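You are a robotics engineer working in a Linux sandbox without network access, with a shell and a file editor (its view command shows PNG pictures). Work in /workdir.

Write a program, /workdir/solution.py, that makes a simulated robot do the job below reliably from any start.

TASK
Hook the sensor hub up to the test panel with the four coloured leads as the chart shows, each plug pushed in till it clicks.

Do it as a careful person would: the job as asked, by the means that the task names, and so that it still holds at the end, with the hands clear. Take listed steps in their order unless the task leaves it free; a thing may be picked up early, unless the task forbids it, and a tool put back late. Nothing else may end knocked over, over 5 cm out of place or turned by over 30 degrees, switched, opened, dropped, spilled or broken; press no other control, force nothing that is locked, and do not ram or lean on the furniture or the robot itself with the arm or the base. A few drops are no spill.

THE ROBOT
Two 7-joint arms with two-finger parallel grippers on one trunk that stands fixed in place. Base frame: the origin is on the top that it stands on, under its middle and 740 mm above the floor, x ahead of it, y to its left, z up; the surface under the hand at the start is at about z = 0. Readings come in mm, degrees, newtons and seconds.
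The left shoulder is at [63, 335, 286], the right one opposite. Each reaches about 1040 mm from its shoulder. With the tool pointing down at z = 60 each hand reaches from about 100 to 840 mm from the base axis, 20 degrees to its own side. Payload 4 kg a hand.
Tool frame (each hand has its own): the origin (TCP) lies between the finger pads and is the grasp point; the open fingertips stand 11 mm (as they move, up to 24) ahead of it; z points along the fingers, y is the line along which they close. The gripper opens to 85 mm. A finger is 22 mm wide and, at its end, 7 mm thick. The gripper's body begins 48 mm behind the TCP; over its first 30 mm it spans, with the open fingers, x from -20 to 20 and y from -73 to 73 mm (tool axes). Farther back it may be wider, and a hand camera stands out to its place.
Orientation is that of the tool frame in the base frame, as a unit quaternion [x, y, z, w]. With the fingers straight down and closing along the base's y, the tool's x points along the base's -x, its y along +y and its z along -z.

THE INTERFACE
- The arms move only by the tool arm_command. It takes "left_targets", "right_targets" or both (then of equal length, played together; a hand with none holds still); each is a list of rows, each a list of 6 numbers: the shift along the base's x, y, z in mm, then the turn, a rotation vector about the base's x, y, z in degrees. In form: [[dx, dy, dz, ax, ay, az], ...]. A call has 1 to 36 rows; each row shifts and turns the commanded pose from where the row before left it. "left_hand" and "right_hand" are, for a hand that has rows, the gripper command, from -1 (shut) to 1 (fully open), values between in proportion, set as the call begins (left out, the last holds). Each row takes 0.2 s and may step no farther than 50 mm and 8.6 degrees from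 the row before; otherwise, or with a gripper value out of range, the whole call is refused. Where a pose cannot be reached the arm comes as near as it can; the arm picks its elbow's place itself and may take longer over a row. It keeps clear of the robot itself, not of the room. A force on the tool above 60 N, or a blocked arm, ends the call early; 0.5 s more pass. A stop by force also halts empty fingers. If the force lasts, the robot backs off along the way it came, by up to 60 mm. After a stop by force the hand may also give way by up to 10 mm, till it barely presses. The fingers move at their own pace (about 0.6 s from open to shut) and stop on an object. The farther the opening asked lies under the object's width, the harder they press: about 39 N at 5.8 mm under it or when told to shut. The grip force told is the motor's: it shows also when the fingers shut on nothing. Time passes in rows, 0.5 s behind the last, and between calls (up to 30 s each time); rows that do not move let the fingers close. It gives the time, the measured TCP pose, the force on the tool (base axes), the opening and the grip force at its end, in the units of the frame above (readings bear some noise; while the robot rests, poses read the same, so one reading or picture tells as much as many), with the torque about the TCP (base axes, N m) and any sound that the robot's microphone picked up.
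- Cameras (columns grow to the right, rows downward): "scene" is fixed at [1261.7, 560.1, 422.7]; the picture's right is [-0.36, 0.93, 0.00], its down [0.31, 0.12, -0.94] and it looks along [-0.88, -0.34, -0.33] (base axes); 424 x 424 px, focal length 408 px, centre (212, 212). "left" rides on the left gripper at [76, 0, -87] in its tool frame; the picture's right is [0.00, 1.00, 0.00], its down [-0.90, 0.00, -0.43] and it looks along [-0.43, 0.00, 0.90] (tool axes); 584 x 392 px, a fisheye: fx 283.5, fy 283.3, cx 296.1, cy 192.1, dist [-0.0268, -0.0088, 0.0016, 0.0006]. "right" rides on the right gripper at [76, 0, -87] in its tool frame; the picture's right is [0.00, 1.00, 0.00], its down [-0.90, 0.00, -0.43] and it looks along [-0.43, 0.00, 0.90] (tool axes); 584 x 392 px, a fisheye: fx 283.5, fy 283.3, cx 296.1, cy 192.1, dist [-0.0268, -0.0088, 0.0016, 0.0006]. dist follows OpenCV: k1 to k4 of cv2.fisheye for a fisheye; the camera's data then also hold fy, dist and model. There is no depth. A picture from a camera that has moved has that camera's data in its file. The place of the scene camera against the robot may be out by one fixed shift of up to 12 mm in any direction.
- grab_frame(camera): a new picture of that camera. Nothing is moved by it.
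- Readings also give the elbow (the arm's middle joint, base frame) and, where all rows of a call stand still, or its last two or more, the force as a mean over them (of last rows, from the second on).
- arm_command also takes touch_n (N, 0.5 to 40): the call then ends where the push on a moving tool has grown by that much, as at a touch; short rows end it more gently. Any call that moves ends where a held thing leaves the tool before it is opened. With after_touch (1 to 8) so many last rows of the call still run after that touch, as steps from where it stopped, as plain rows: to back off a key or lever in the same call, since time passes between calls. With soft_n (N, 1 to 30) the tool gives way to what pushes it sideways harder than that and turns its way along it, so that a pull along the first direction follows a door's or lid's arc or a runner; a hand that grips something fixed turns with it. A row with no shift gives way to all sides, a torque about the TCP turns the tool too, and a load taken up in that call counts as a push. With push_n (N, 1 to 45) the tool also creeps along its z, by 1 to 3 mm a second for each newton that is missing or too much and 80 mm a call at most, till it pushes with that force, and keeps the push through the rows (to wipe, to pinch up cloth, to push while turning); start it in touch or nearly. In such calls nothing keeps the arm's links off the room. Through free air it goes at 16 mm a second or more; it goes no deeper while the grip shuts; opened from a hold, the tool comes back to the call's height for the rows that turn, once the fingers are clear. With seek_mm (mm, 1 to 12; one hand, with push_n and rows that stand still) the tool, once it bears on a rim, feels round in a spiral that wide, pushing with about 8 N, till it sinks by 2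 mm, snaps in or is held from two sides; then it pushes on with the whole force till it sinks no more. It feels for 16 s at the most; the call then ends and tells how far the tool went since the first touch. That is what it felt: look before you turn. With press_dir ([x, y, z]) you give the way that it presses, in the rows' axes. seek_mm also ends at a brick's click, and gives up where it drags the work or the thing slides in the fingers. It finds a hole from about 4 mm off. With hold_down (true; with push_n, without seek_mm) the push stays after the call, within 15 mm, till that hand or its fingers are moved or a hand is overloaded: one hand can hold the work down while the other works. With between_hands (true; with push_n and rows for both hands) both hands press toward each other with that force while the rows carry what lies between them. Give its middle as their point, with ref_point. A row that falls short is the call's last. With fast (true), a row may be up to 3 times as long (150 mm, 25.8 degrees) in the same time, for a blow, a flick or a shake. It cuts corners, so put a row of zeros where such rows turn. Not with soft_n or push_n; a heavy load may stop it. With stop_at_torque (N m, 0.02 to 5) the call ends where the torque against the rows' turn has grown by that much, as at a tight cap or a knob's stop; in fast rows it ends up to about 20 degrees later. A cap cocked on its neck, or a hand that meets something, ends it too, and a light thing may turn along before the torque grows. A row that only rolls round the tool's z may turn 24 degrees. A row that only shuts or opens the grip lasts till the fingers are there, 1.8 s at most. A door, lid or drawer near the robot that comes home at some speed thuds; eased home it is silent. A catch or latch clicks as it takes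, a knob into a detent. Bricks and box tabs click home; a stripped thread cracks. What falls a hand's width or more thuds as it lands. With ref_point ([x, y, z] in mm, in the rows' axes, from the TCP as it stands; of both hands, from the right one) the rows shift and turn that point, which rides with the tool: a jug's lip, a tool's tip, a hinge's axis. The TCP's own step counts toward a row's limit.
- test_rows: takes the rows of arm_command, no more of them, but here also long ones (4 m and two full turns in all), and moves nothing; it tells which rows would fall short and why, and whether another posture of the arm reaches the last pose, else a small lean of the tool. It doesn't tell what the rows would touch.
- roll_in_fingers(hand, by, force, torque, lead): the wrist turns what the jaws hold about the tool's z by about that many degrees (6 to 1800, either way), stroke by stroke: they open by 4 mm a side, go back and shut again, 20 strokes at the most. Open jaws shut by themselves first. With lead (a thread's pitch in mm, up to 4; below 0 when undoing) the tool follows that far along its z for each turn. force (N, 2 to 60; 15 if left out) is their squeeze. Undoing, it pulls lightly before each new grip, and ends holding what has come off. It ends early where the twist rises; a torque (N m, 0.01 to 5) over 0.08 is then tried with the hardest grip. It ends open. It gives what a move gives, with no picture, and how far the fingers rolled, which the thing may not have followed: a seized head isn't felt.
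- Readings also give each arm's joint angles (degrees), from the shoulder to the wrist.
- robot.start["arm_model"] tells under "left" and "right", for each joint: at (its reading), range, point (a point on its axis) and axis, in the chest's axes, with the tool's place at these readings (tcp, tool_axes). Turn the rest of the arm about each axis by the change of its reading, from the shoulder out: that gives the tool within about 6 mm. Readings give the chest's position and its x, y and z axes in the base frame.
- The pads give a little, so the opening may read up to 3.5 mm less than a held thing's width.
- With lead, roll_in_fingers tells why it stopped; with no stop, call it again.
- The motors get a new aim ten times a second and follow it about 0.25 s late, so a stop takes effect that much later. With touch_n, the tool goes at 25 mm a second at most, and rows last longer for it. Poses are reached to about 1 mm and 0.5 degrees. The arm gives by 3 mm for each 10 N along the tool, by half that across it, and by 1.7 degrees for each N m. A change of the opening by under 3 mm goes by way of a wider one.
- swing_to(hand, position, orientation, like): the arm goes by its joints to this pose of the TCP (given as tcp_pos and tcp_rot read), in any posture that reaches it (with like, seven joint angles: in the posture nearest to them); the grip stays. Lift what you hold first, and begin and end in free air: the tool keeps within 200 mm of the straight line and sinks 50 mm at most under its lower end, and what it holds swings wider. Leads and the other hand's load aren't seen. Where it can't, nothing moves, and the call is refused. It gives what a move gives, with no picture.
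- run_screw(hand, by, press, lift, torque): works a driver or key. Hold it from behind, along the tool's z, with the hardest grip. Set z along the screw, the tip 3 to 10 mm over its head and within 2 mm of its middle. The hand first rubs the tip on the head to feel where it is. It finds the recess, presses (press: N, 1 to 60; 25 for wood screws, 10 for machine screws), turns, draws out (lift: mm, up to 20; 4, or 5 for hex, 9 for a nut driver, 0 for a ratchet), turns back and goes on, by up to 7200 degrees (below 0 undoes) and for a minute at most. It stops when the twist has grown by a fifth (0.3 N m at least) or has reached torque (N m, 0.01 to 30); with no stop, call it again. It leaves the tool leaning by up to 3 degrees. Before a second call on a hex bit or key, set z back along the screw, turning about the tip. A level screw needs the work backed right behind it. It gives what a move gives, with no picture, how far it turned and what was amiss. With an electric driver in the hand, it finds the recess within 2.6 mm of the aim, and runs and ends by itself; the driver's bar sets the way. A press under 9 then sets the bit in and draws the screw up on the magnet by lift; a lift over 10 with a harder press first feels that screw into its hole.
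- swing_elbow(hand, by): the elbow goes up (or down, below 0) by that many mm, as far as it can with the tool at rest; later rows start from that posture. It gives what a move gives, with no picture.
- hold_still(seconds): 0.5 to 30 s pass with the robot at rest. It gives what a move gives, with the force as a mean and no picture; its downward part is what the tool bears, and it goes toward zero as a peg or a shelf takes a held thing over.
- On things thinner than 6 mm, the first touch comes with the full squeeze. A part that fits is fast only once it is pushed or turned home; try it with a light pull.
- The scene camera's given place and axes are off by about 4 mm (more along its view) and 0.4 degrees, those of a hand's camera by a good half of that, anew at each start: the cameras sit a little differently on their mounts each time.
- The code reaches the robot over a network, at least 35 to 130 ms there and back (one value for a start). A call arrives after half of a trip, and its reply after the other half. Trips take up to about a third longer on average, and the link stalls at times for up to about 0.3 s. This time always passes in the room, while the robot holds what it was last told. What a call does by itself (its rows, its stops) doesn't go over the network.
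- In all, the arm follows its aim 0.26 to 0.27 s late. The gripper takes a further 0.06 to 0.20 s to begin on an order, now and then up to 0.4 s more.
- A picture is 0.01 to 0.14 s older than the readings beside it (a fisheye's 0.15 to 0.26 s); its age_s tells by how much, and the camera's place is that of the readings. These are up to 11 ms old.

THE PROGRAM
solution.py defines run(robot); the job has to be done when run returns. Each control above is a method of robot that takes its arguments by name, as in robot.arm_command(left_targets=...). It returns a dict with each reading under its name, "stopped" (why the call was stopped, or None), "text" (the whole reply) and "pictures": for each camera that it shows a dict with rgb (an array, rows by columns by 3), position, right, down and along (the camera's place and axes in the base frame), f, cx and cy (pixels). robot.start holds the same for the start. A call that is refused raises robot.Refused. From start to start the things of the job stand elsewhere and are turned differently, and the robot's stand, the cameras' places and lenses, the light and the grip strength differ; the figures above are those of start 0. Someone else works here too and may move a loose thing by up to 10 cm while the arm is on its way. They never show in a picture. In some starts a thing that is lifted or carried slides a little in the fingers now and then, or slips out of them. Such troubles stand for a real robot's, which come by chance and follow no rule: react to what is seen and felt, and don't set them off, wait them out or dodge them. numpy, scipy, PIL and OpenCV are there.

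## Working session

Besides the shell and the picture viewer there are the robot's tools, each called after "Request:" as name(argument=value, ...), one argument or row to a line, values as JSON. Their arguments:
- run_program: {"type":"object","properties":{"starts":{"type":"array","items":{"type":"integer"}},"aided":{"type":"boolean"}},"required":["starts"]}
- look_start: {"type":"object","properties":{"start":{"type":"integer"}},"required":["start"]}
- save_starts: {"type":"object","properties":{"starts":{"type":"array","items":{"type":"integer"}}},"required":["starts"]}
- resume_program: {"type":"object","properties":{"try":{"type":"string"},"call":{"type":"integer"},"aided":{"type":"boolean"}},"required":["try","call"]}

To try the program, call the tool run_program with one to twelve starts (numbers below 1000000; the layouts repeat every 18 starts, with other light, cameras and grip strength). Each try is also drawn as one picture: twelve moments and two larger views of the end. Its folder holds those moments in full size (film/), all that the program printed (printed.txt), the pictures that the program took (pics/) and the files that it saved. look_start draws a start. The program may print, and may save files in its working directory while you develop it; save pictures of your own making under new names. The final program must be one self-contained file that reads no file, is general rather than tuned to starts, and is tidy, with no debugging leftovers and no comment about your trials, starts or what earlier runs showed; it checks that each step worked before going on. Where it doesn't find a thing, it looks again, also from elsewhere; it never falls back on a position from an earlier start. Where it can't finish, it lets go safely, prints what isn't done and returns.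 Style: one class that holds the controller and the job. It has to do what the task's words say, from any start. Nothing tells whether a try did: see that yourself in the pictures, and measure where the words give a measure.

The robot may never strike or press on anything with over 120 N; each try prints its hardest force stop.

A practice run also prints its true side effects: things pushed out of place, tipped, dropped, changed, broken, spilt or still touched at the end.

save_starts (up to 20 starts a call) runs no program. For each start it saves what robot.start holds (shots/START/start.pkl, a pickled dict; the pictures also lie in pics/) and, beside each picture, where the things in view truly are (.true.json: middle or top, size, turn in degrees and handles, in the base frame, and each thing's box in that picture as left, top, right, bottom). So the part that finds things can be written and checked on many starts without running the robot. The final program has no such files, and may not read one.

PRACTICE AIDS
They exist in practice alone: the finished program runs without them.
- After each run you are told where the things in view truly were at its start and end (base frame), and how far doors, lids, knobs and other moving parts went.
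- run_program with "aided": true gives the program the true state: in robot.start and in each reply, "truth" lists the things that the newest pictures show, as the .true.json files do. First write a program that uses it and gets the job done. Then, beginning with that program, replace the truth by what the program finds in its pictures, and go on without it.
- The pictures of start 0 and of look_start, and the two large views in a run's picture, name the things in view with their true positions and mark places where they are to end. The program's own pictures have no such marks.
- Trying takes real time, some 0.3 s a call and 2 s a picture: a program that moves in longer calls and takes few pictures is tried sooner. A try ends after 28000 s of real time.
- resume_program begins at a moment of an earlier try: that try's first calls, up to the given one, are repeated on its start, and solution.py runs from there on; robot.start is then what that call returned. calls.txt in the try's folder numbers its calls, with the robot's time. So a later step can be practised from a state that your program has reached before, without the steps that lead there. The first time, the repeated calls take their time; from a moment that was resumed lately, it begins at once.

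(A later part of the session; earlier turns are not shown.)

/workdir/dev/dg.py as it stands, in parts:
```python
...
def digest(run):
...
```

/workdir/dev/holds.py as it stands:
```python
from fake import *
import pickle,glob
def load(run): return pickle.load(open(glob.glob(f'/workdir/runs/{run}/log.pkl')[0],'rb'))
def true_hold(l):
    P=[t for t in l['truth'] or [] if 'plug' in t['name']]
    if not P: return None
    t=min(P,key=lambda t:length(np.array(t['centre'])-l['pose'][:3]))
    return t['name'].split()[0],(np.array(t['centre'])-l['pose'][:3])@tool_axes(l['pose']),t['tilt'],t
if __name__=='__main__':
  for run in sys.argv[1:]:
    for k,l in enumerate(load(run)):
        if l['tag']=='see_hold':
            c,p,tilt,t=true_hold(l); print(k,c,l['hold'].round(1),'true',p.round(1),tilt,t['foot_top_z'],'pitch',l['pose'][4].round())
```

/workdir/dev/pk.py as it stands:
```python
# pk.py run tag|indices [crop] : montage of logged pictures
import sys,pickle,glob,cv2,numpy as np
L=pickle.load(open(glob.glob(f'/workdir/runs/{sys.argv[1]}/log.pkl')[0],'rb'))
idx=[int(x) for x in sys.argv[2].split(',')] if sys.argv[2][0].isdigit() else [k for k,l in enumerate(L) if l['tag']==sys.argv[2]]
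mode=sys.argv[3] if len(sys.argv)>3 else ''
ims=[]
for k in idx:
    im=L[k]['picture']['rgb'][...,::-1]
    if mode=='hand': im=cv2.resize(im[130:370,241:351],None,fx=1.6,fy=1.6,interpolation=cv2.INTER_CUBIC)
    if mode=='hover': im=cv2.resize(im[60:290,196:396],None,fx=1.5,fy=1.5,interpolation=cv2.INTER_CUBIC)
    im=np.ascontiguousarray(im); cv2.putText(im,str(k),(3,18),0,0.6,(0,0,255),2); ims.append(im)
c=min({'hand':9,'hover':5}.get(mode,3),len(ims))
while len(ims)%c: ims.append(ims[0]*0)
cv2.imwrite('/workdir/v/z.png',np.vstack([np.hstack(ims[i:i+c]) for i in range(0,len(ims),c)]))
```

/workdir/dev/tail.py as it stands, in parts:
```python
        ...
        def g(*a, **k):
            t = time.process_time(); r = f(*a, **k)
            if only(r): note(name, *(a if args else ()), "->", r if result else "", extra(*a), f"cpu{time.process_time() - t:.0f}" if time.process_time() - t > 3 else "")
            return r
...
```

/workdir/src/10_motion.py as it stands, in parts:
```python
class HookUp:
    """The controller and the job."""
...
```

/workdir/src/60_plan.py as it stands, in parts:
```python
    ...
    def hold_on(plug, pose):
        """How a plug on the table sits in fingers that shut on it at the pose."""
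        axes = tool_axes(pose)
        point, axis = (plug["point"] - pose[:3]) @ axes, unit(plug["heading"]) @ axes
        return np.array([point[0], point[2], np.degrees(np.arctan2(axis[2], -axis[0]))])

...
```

View /workdir/v/z.png

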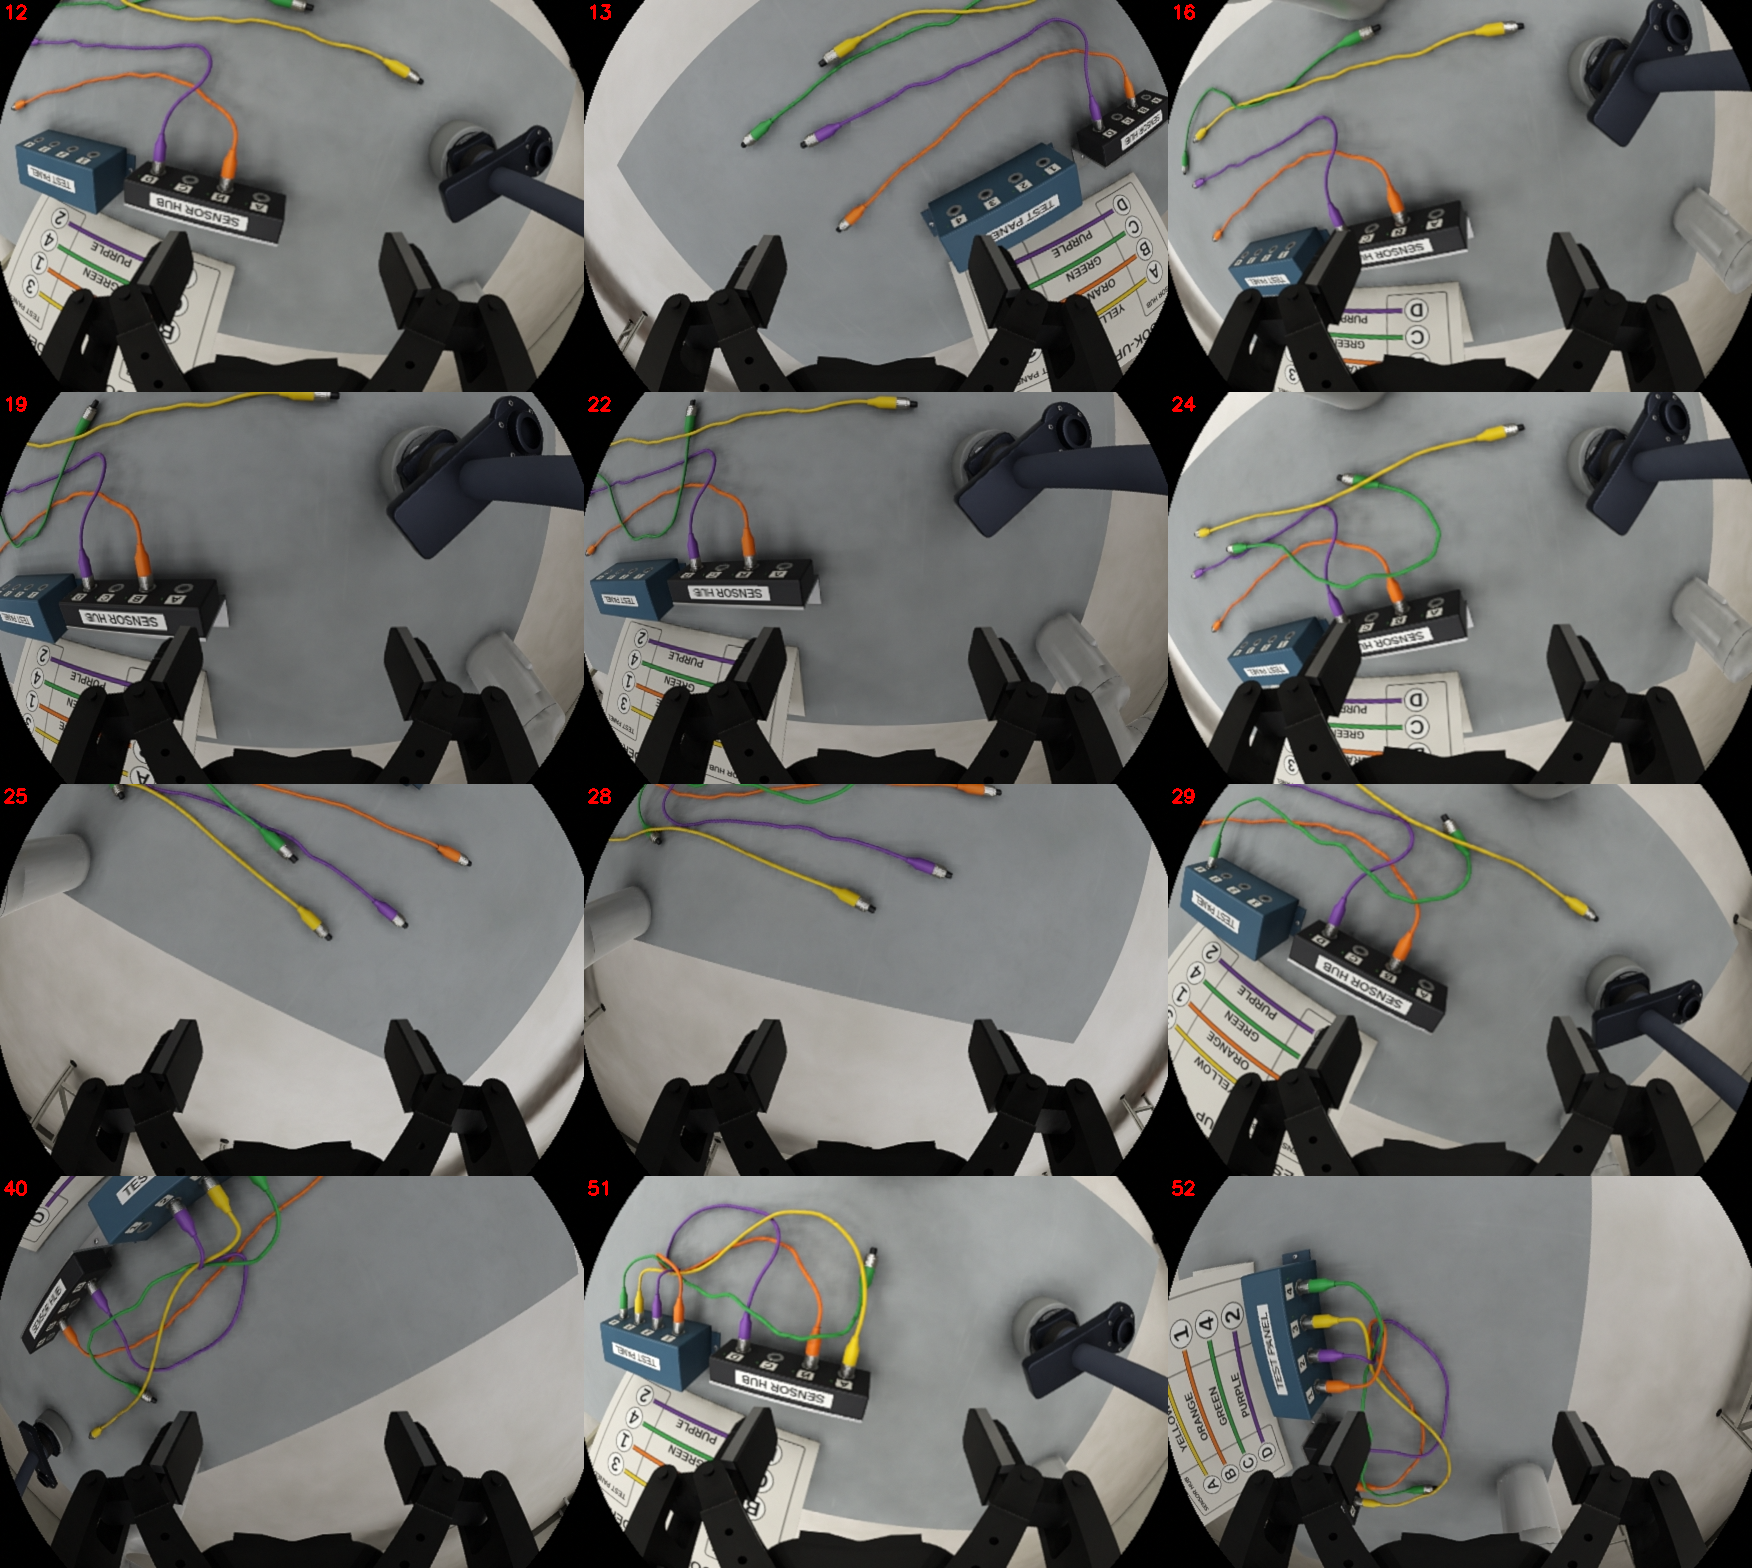

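```bash
cd /workdir/dev; grep -n -A8 "PIC 10 " ../runs/019_start41009/log.txt | cut -c1-330; echo; cat ../runs/01[1-9]*/log.txt | grep CMD | sed -E 's/.*\] (None|[a-zA-Z][^{]*) \{.*/\1/' | sed -E 's/[0-9.]+/N/g' | sort | uniq -c | sort -rn | head; cat ../runs/01[1-9]*/log.txt | grep -o "heard:[^}]*" | cut -c1-50| sed -E 's/[0-9.]+/N/g' | sort | uniq -c | sort -rn | head; python3 pk.py 019_start41004 15,16,17; cp ../v/z.png ../v/z1.png;  python3 pk.py 019_start41009 10,17,32; python3 -c "
import cv2,numpy as np
cv2.imwrite('/workdir/v/z.png',np.vstack([cv2.imread('/workdir/v/z1.png'),cv2.imread('/workdir/v/z.png')]))"
```

```text
23: 173.8 #80 PIC 10 hover left [536.5, 589.4, 80.0, 220.3, -0.1, 0.1]
24- 173.8 #81 hover -> {cost:0.30 thing:{colour:yellow point:[532.2, 584.8, 8.0] heading:40.42 match:0.94} hand:left pose:[524.6, 578.3, 24.5, 220.4, 0.0, 0.0] blocked:False place:[574.2, 542.9, 8.0] socket:{box:0 place:0 colour:yellow}}  
25- 182.3 #84 come_down -> 11.40  
26- 187.7 #87 pinch -> False 27.90 
27- 187.7 #87 pull -> False  
28- 191.5 #91 PIC 11 look_at_leads left [343.4, 513.3, 272.6, 225.2, -0.3, -0.0]
29- 205.2 #98 PIC 12 look_at_leads right [232.3, 196.1, 273.7, 285.0, 0.1, -0.1]
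30- 205.2 #98 look_at_leads 1 -> None y476 [-330.0, 155.0]/85/0.90 | o628 [-285.0, 47.0]/84/0.93 [274.0, 98.0]/-95/0.90 | g560 [-201.0, 139.0]/80/0.92 [332.0, 259.0]/-102/0.89 | p500 [-300.0, 175.0]/97/0.94 [246.0, 148.0]/-85/0.90 cpu3
31- 205.2 #98 next_step -> {cost:0.15 thing:{colour:purple point:[123.7, 164.8, 8.0] heading:229.71 match:0.90} hand:right pose:[130.2, 172.4, 24.5, 229.7, 0.0, 0.0] blocked:False socket:{box:1 place:1 colour:purple}}  cpu17

    236 stopped in row N (left hand): it sank and bears again, or is held from two sides; the comm
    213 None
    144 stopped in row N (right hand): it sank and bears again, or is held from two sides; the com
     65 stopped in row N (left hand): the force on the tool changed by as much as was asked; the c
     54 stopped in row N (left hand): the force on the tool changed by as much as was asked; the 
     48 stopped in row N (right hand): the force on the tool changed by as much as was asked; the 
     43 stopped in row N (right hand): the force on the tool changed by as much as was asked; the
      7 stopped in row N (left hand): the force on the tool passed its limit at N N (the readings
      2 stopped in row N (right hand): the force on the tool passed its limit at N N (the reading
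      1 stopped in row N (right hand): the held thing left the tool; the commanded pose is now the
    460 heard:snap
      1 heard:pop
```

View /workdir/v/z.png

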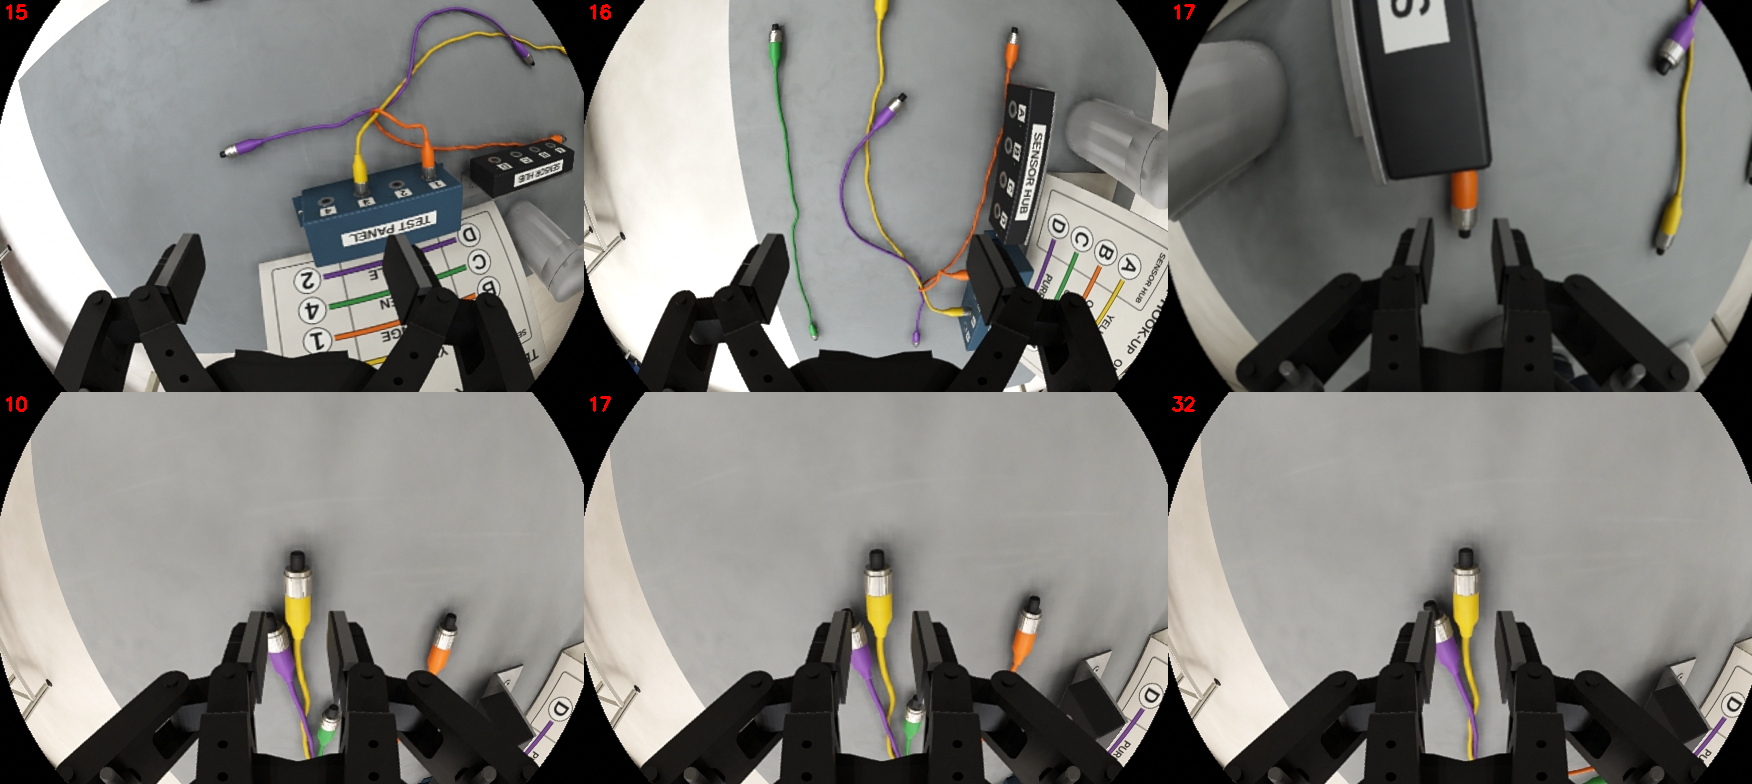

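```bash
cd /workdir/runs; grep -l "left the tool" */log.txt; grep -h -B6 -A3 "left the tool" 01[1-9]*/log.txt | cut -c1-250; grep -c "passed its limit" 01[1-9]*/log.txt | grep -v ":0"; cd ../dev; python3 - <<'E'
import glob,re,numpy as np
# how the measured hold differs from the nominal one, first look only
rows=[]
for f in sorted(glob.glob('/workdir/runs/01[89]*/log.txt')):
    L=open(f).read().split('\n'); first=False
    for l in L:
        if ' pinch ' in l: first=True
        if ' hover -> {' in l:
            p=np.array(eval(re.search(r'pose:(\[.*?\])',l)[1])); pt=np.array(eval(re.search(r'point:(\[.*?\])',l)[1])); hd=float(re.search(r'heading:([-\d.]+)',l)[1])
        if ' see_hold ' in l and first:
            first=False
            from solution import HookUp
            e=HookUp.hold_on({'point':pt,'heading':hd},p); m=np.array(eval(re.search(r'(\[.*?\])',l)[1])); d=m-e; d[2]=(d[2]+180)%360-180
            rows.append((f.split('/')[-2],*d.round(1)))
D=np.array([r[1:] for r in rows]); print(len(D),np.percentile(D,[1,5,50,95,99],axis=0).round(1))
for r in rows:
    if abs(r[1])>3.5 or abs(r[2])>3.5 or abs(r[3])>9: print(r)
E
```

```text
017_start24/log.txt
 326.3 #153 pinch -> True 16.70 
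 339.4 #157 PIC 23 see_hold right [281.0, 210.2, 91.8, 135.1, 5.1, -0.1]
 339.4 #157 see_hold right green -> 0.61 [-9.7, 19.2, 0.5] 
 361.4 #161   CMD right [253.5, 240.2, 69.6, 135.5, 4.3, 0.0] None {the right tool went since the first touch:(-2.90,4.70,2.20)} (-4.30,-18.00,-3.70) 16.70
 365.2 #162   CMD right [241.0, 251.5, 69.9, 134.9, 3.8, 0.2] None {heard:snap} (4.80,-37.20,-0.80) 16.70
 365.2 #162 push_in -> True [-18.5, 19.7, 2.0, 0.1, -1.7, 0.2] 
 367.7 #164   CMD right [245.6, 255.9, 73.8, 135.2, 3.5, -0.3] stopped in row 3 (right hand): the held thing left the tool; the commanded pose is now the {} (-1.30,-5.00,7.00) 29.70
 367.7 #164 plug_in -> True  
 372.0 #168 PIC 24 look_at_leads right [267.8, 104.8, 268.3, 164.9, 0.3, 0.0]
 385.3 #174 PIC 25 look_at_leads left [601.9, 364.7, 273.2, 285.2, -0.0, 0.0]
013_start8/log.txt:1
017_start19/log.txt:1
017_start21/log.txt:1
017_start22/log.txt:1
017_start24/log.txt:1
017_start26/log.txt:1
017_start28/log.txt:3Traceback (most recent call last):
  File "<stdin>", line 13, in <module>
ValueError: operands could not be broadcast together with shapes (6,) (3,) 
```

```bash
cd /workdir/dev; python3 - <<'E'
import glob,re,numpy as np,sys
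sys.path.insert(0,'/workdir')
from solution import HookUp
rows=[]
for f in sorted(glob.glob('/workdir/runs/01[89]*/log.txt')):
    L=open(f).read().split('\n'); first=False
    for l in L:
        if ' pinch ' in l: first=True
        if ' hover -> {' in l:
            p=np.array(eval(re.search(r'pose:(\[.*?\])',l)[1])); pt=np.array(eval(re.search(r'point:(\[.*?\])',l)[1])); hd=float(re.search(r'heading:([-\d.]+)',l)[1])
        if ' see_hold ' in l and first and ' PIC ' not in l:
            first=False
            e=HookUp.hold_on({'point':pt,'heading':hd},p); m=np.array(eval(re.search(r'(\[.*?\])',l)[1])); d=m-e; d[2]=(d[2]+180)%360-180
            rows.append((f.split('/')[-2],*d.round(1).tolist(),p[4:].tolist()))
D=np.array([r[1:4] for r in rows]); print(len(D),np.percentile(D,[1,5,50,95,99],axis=0).round(1))
for r in rows:
    if abs(r[1])>3.5 or abs(r[2])>3.5 or abs(r[3])>9: print(r)
E
cat t_hold.py | head -30
```

```text
193 [[ -2.2  -2.7 -10.8]
 [ -1.2  -0.9  -3.7]
 [  0.1   0.1  -1.2]
 [  1.5   1.    1.4]
 [  2.2   1.4   8.1]]
('018_start900008', -0.5, -2.5, -12.4, [-15.0, 12.0])
('018_start900016', -0.0, -0.9, -10.7, [0.0, 0.0])
('018_start900016', 3.0, -2.4, 14.7, [0.0, 0.0])
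('019_start41006', 1.0, -5.0, -15.9, [0.0, 0.0])
('019_start41007', 2.2, -4.6, -10.4, [15.0, 0.0])
('019_start41019', -0.4, 0.1, 10.4, [0.0, 0.0])
from holds import *
def redevelop(l):
    p=dict(l['picture']); p['cx']+=.5; p['cy']+=.5
    return HookUp.develop(p)
def dataset(runs):
    D=[]
    for run in runs:
        for k,l in enumerate(load(run)):
            if l['tag']=='see_hold':
                c,p,tilt,t=true_hold(l); D.append(dict(run=run,k=k,colour=c,pic=redevelop(l),pose=l['pose'],hold=l['hold'],true=p,tilt=tilt))
    return D
```

```bash
cd /workdir/dev; python3 - <<'E'
import pickle,cv2,numpy as np
ims=[]
for r in ('019_start41019','019_start41004'):
    L=pickle.load(open(f'/workdir/runs/{r}/log.pkl','rb'))
    l=[x for x in L if x['tag']=='learn_job'][0]
    ims.append(cv2.resize(l['picture']['rgb'][0:260,100:500,::-1],None,fx=2,fy=2,interpolation=cv2.INTER_CUBIC))
cv2.imwrite('/workdir/v/z.png',np.hstack(ims))
E
```

```text
(no output)
```

View /workdir/v/z.png

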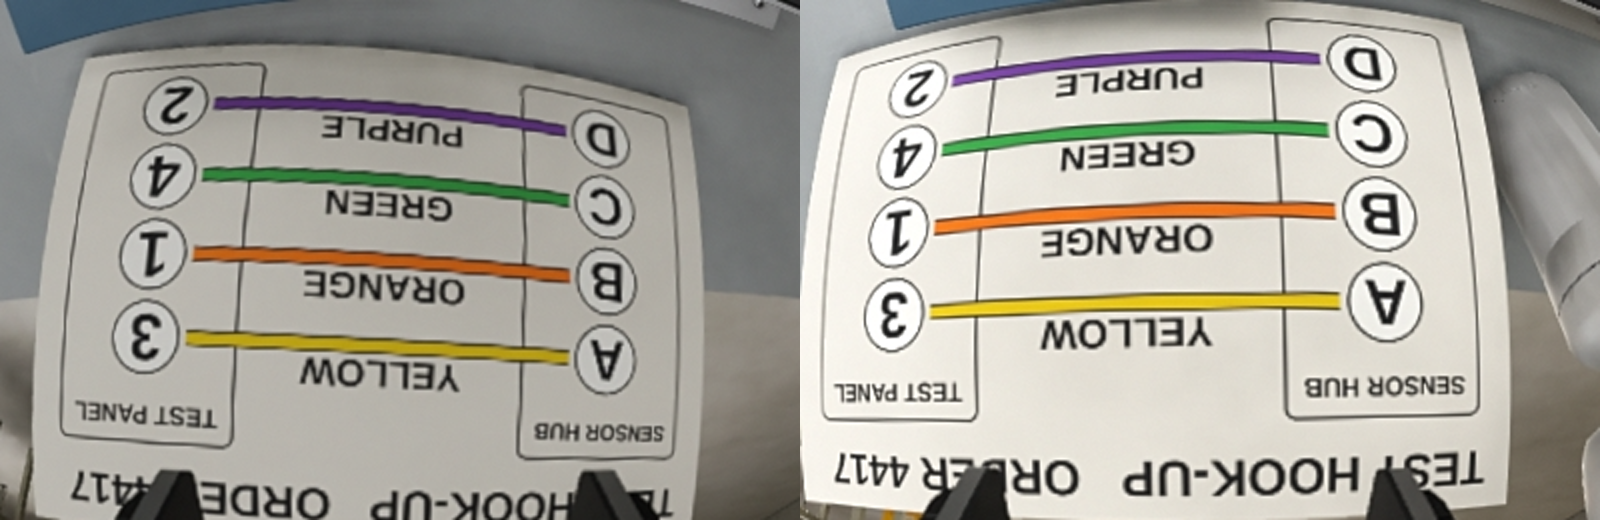

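```bash
cd /workdir/dev; python3 - <<'E'
import glob,re
from dg import digest
for f in sorted(glob.glob('/workdir/runs/01[789]*/log.txt')):
    run=f.split('/')[-2]
    if run=='019_start41019': continue
    S=digest(run); out=[]
    for i,s in enumerate(S):
        t=' '.join(s); m=re.search(r' [lr](\d+\.\d)',t)
        if m and float(m[1])>6.5: out.append(f'   {i} '+t.split(' ',2)[2][:110])
    print(run,int(run.split('start')[1])%18,len(S)); 
    if out: print('\n'.join(out[:6]))
E
```

```text
017_start18 0 9
017_start19 1 10
   0 oc1(-17,46) >(-17,256) l7.1/15/0 h6 c1.8 d0 d5 pulled
017_start20 2 8
017_start21 3 11
   0 pc0(254,40) >(403,188) r9.2 h6 c0.3 d-1 d7 pulled
017_start22 4 60
   2 pc1(-252,84) >(-42,84) l7.4 h12 c0.3 d0 d-1 pulled
   12 pc1(5,204) >(-65,133) r6.7/15/0 h52 c1.0 d0 d-1 pulled
   14 pP1(154,79) >(246,118) r8.7 h58 c7.6 d-1 CARRY! CARRY! d57 NOPULL
   21 pc1(-75,212) >(-52,156) l7.5 h73 c0.9 d0 d6 pulled
   23 pc1(-66,211) >(-43,156) l11.2 h78 NOHOVER
   25 pc1(-19,211) >(35,188) r10.0/15/0 h83 NOHOVER
017_start24 6 8
017_start25 7 9
   7 pc1(28,117) >(-10,209) r7.3/15/0 h34 c1.4 d0 CARRY! d-1 NOPULL
017_start26 8 14
   11 oP1(232,45) l6.9/15/-12 h49 NOHOVER
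   12 oP1(231,44) >(231,144) l12.4/-15/12 h52 c11.8 d-0 d1 pulled
017_start28 10 8
017_start29 11 12
017_start30 12 8
017_start33 15 11
   1 gc0(267,217) >(224,175) r11.3 h10 c0.3 d0 d-1 pulled
018_start500021 17 10
018_start500026 4 16
018_start700025 5 13
018_start700027 7 8
018_start900003 3 16
   0 pc0(264,40) >(412,189) r9.5 h6 c0.3 d-1 d1 pulled
018_start900004 4 9
018_start900008 8 10
018_start900011 11 11
018_start900013 13 9
018_start900014 14 8
018_start900016 16 17
   0 oc0(-6,42) >(99,148) r6.9 h6 NOHOVER
   7 gc0(-44,222) >(13,83) l6.9 noroute NOHOVER
   8 gc0(31,227) >(169,170) r6.7/15/0 h32 c1.0 d0 d2 pulled
   9 gc0(190,182) >(135,159) r6.7 h35 c0.0 d-1 d-1 pulled
018_start900017 17 10
019_start41004 0 12
019_start41005 1 9
019_start41006 2 9
019_start41007 3 11
   0 pc0(261,40) >(410,188) r9.7 h6 c0.3 d0 d3 pulled
019_start41009 5 11
019_start41010 6 8
019_start41011 7 8
019_start41012 8 9
019_start41013 9 12
   0 pc0(247,61) >(396,210) r8.2 h6 c0.3 d0 d1 pulled
019_start41014 10 8
019_start41016 12 9
```

```bash
cd /workdir; cp -r src /workdir/dev/src_019; awk 'length>120 {print FILENAME":"FNR": "$0}' src/*.py | sed 's/^src\///' | cut -c1-200; python3 -m pyflakes --version; python3 -m pycodestyle --version; python3 -m black --version
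```

```text
00_head.py:162:     sides = [ndimage.map_coordinates(layer, np.moveaxis(pixels + side * across, -1, 0)[::-1], order=1) for side in (0.9, -0.9)]
10_motion.py:111:         """Least distance from all that stands on the table of the hand at each pose: as it is, or bare at that opening."""
10_motion.py:121:                 gaps += [gap_to_rod(points, mouth, mouth - out * way, radius) for out, radius in ((30, PLUG_RADIUS), (46, 4))]
10_motion.py:192:         """Waypoints of a clear way to the goal: up, across (round the shoulder if need be) and down; None if there is none."""
10_motion.py:211:             for height, bulge, kept in itertools.product(np.linspace(lowest, highest, 5), (0, 80, -80, 160), (np.s_[1:-1], np.s_[:])):
10_motion.py:240:         """Take the empty hand to the goal, with the other one out of the way; by way of its parking place if need be."""
10_motion.py:242:         return self.follow_route(hand, goal, opening) or (self.twisted(hand) and self.park(hand) and self.follow_route(hand, goal, opening))
10_motion.py:257:         return [float(self.shoulder_sense[hand] * bearing), 12.0, 0.0, 90.0, 0.0, 80.0, self.now[hand + "_joint angles"][6]]
10_motion.py:268:         goal[3] = heading_of(self.wrist(hand, goal)) + np.clip(present[3] - heading_of(self.wrist(hand, present)), 30, 330)
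10_motion.py:274:                                                orientation=list(self.now[hand + "_tcp_rot"]), like=self.plain_posture(hand))
20_camera.py:6:         picture = dict(picture, position=np.array(picture["position"], float), cx=picture["cx"] - 0.5, cy=picture["cy"] - 0.5)
20_camera.py:16:         picture["hue"], picture["saturation"], _ = cv2.split(cv2.cvtColor(cv2.GaussianBlur(rgb, (0, 0), 0.6), cv2.COLOR_RGB2HSV))
20_camera.py:29:         return climb(lambda shifts: contrast(picture, shade, edges - (shifts @ picture["axes"])[:, None, None]).mean(-1),
20_camera.py:51:         sharpness = np.maximum(-sight @ facing / distance, 0) ** 0.5 / distance * (self.gap_to_fixtures(lines).min(-1) > 0)
30_boxes.py:9:             blue = cv2.morphologyEx(self.coloured(picture, PANEL_HUE, 0.19, 0.04).astype(np.uint8), cv2.MORPH_OPEN, np.ones((3, 3)))
30_boxes.py:21:             inside = (abs(offsets @ unit(heading)) < BOX_LENGTH / 2 + 4) & (abs(offsets @ unit(heading + 90)) < BOX_DEPTH / 2 + 4)
30_boxes.py:35:         return (label - 0.45 * sign + 0.5 * within(radius - RING_RADIUS) * within(HOLE_RADIUS - radius)).astype(np.float32)
30_boxes.py:62:                                    method="Nelder-Mead", options={"initial_simplex": np.r_[[np.zeros(3)], np.eye(3)], "xatol": 0.03})
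30_boxes.py:94:         for picture in self.views(self.lattice(box, (-85, 0, 85), (3,), (40, 88)), -unit(box["heading"]), places, 3, skip):
30_boxes.py:99:                 return [sample(picture, picture["grey"], sheet(found["middle"] + offset * right + LABEL_RISE * UP, right, -UP, 15, 14, 0.25))
40_chart.py:7:         points = sheet(self.lattice(bench, (0,), (-CHART_MIDDLE,), (120,))[0], unit(bench["heading"] - 90), -rising, 900, 440, step)
50_leads.py:89:         bridged = ndimage.binary_closing(own, np.ones((3, 3)), int(900 / picture["position"][2]) + 1) & ndimage.binary_dilation(crossing)
50_leads.py:100:             guesses = np.array([np.r_[(middle + 11 * unit(heading))[:2], heading] for heading in np.arange(0.0, 360.0, 20.0)])
50_leads.py:105:             collar, nose = [sample(picture, picture["grey"], sheet(point + along * unit(heading), unit(heading), unit(heading + 90), *size, 1.0), 1.0)
60_plan.py:13:         offset = plug["point"] - np.r_[self.leads[plug["colour"]]["cable"], [plug["point"] - unit(plug["heading"])]].mean(0)
60_plan.py:35:         """The pose with those angles that has the fingers on either side of the point, their tips that far over the table."""
60_plan.py:104:         """How well a plug would lie at the points, up to 1: clear of things, and in reach of an arm that gets to the socket."""
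60_plan.py:113:         return np.min([np.max(reaches or [np.zeros(len(points))], 0) / 60, (self.gap_to_fixtures(points + 60 * UP) - 40) / 80,
60_plan.py:114:                        (self.gap_to_fixtures(points + 270 * UP) - 35) / 40, (out - 30) / 60, (330 - out) / 60, (460 - abs(right)) / 60,
60_plan.py:133:             seen, headings = cKDTree(self.leads[colour]["cable"]).query(line)[0] < 4, heading_of(np.gradient(line, axis=0))
60_plan.py:147:             room = stiffness * self.roominess(socket, places + tail) + (1 - stiffness) * self.roominess(socket, trailing)
60_plan.py:151:                 costs[length(places - anchor) > max(LEAD_LENGTH - along - 100, length(thing["point"] - anchor))] = np.inf
70_work.py:4:         """Lower the hand to the pose and that much farther, unless it touches first; gives the height left to the pose."""
70_work.py:6:         if self.move(hand, above) and not self.move(hand, above, at_level(pose, pose[2] - beyond), stride=3.5, touch_n=TOUCH):
70_work.py:30:         """Put what the hand holds on the table and let go: under the first of the poses that it gets to, or else near by."""
70_work.py:42:         """Go over the thing and choose the grasp anew from close by, following the thing if it has moved; gives the step."""
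70_work.py:51:             options = self.transfers(thing, step["place"], seen) if "place" in step else self.insertions(thing, socket, seen)
70_work.py:55:             step = min(options, key=lambda option: option["cost"] + (option["hand"] != hand or abs(option["pose"][3] - here[3]) > 60))
70_work.py:56:             if step["hand"] == hand and length(step["pose"][:2] - here[:2]) < 25 and abs(step["pose"][3] - here[3]) < 25:
70_work.py:85:             parts = [(tint, contours(eyes, np.c_[PLUG_STATIONS, PLUG_RADII][2:]), 6), (tint, arc(0, PLUG_RADIUS, 55), 2),
70_work.py:86:                      (shade, arc(COLLAR_END + 0.5, 7.5, 35), 1), (shade, contours(eyes, [(24, NOSE_RADIUS), (18, NOSE_RADIUS)]), 1)]
70_work.py:111:         far, near, home = [self.before(socket, self.hold[hand], heading, distance, nose_up) for distance in (18.0, 4.0, -SEATED)]
70_work.py:136:             if not (self.holding(hand) and self.carry(hand, step["goal"])) or self.see_hold(hand, socket["colour"]) < 0.47:
70_work.py:151:         """Look whether each filled socket holds a plug of its colour, all the way in; any that doesn't counts as empty."""
70_work.py:156:             for picture in self.views(self.lattice(box, (-85, 0, 85), (5, 60), (SOCKET_Z,)), UP, places, 3 * bool(doubtful)):
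70_work.py:166:         (gap, _), match = self.fit_plug(picture, socket["colour"], lambda g: (mouth - (COLLAR_END + g[0]) * way + g[1] * aside, way),
70_work.py:196:         missing = [f"{socket['colour']} into the {BOX_NAMES[socket['box']]}" for socket in self.sockets if not socket["filled"]]
python3.13: No module named pyflakes
python3.13: No module named pycodestyle
python3.13: No module named black
```

```bash
cd /workdir/runs; python3 - <<'E'
import glob,re,numpy as np
G=[]
for f in sorted(glob.glob('01[789]*/log.txt')):
    views=0
    for l in open(f):
        if 'PIC' in l and ' inspect ' in l: views+=1
        if '   fit ' in l:
            m=re.search(r'\(\[([-\d.]+), ([-\d.]+)\],([\d.]+)\)',l); g=[float(x) for x in m.groups()]; G.append(g)
            if g[2]<0.75 or g[0]>2: print(f[:-8],l.strip())
    if views!=2: print(f,views)
G=np.array(G); print(len(G)); print(np.percentile(G,[0,1,5,50,95,99,100],axis=0))
E
```

```text
017_start22/log.txt 0
280
[[-2.7   -3.2    0.82 ]
 [-2.442 -2.4    0.83 ]
 [-2.005 -1.9    0.88 ]
 [-0.9   -0.3    0.92 ]
 [ 0.3    1.5    0.94 ]
 [ 0.963  2.321  0.95 ]
 [ 1.7    2.8    0.95 ]]
```

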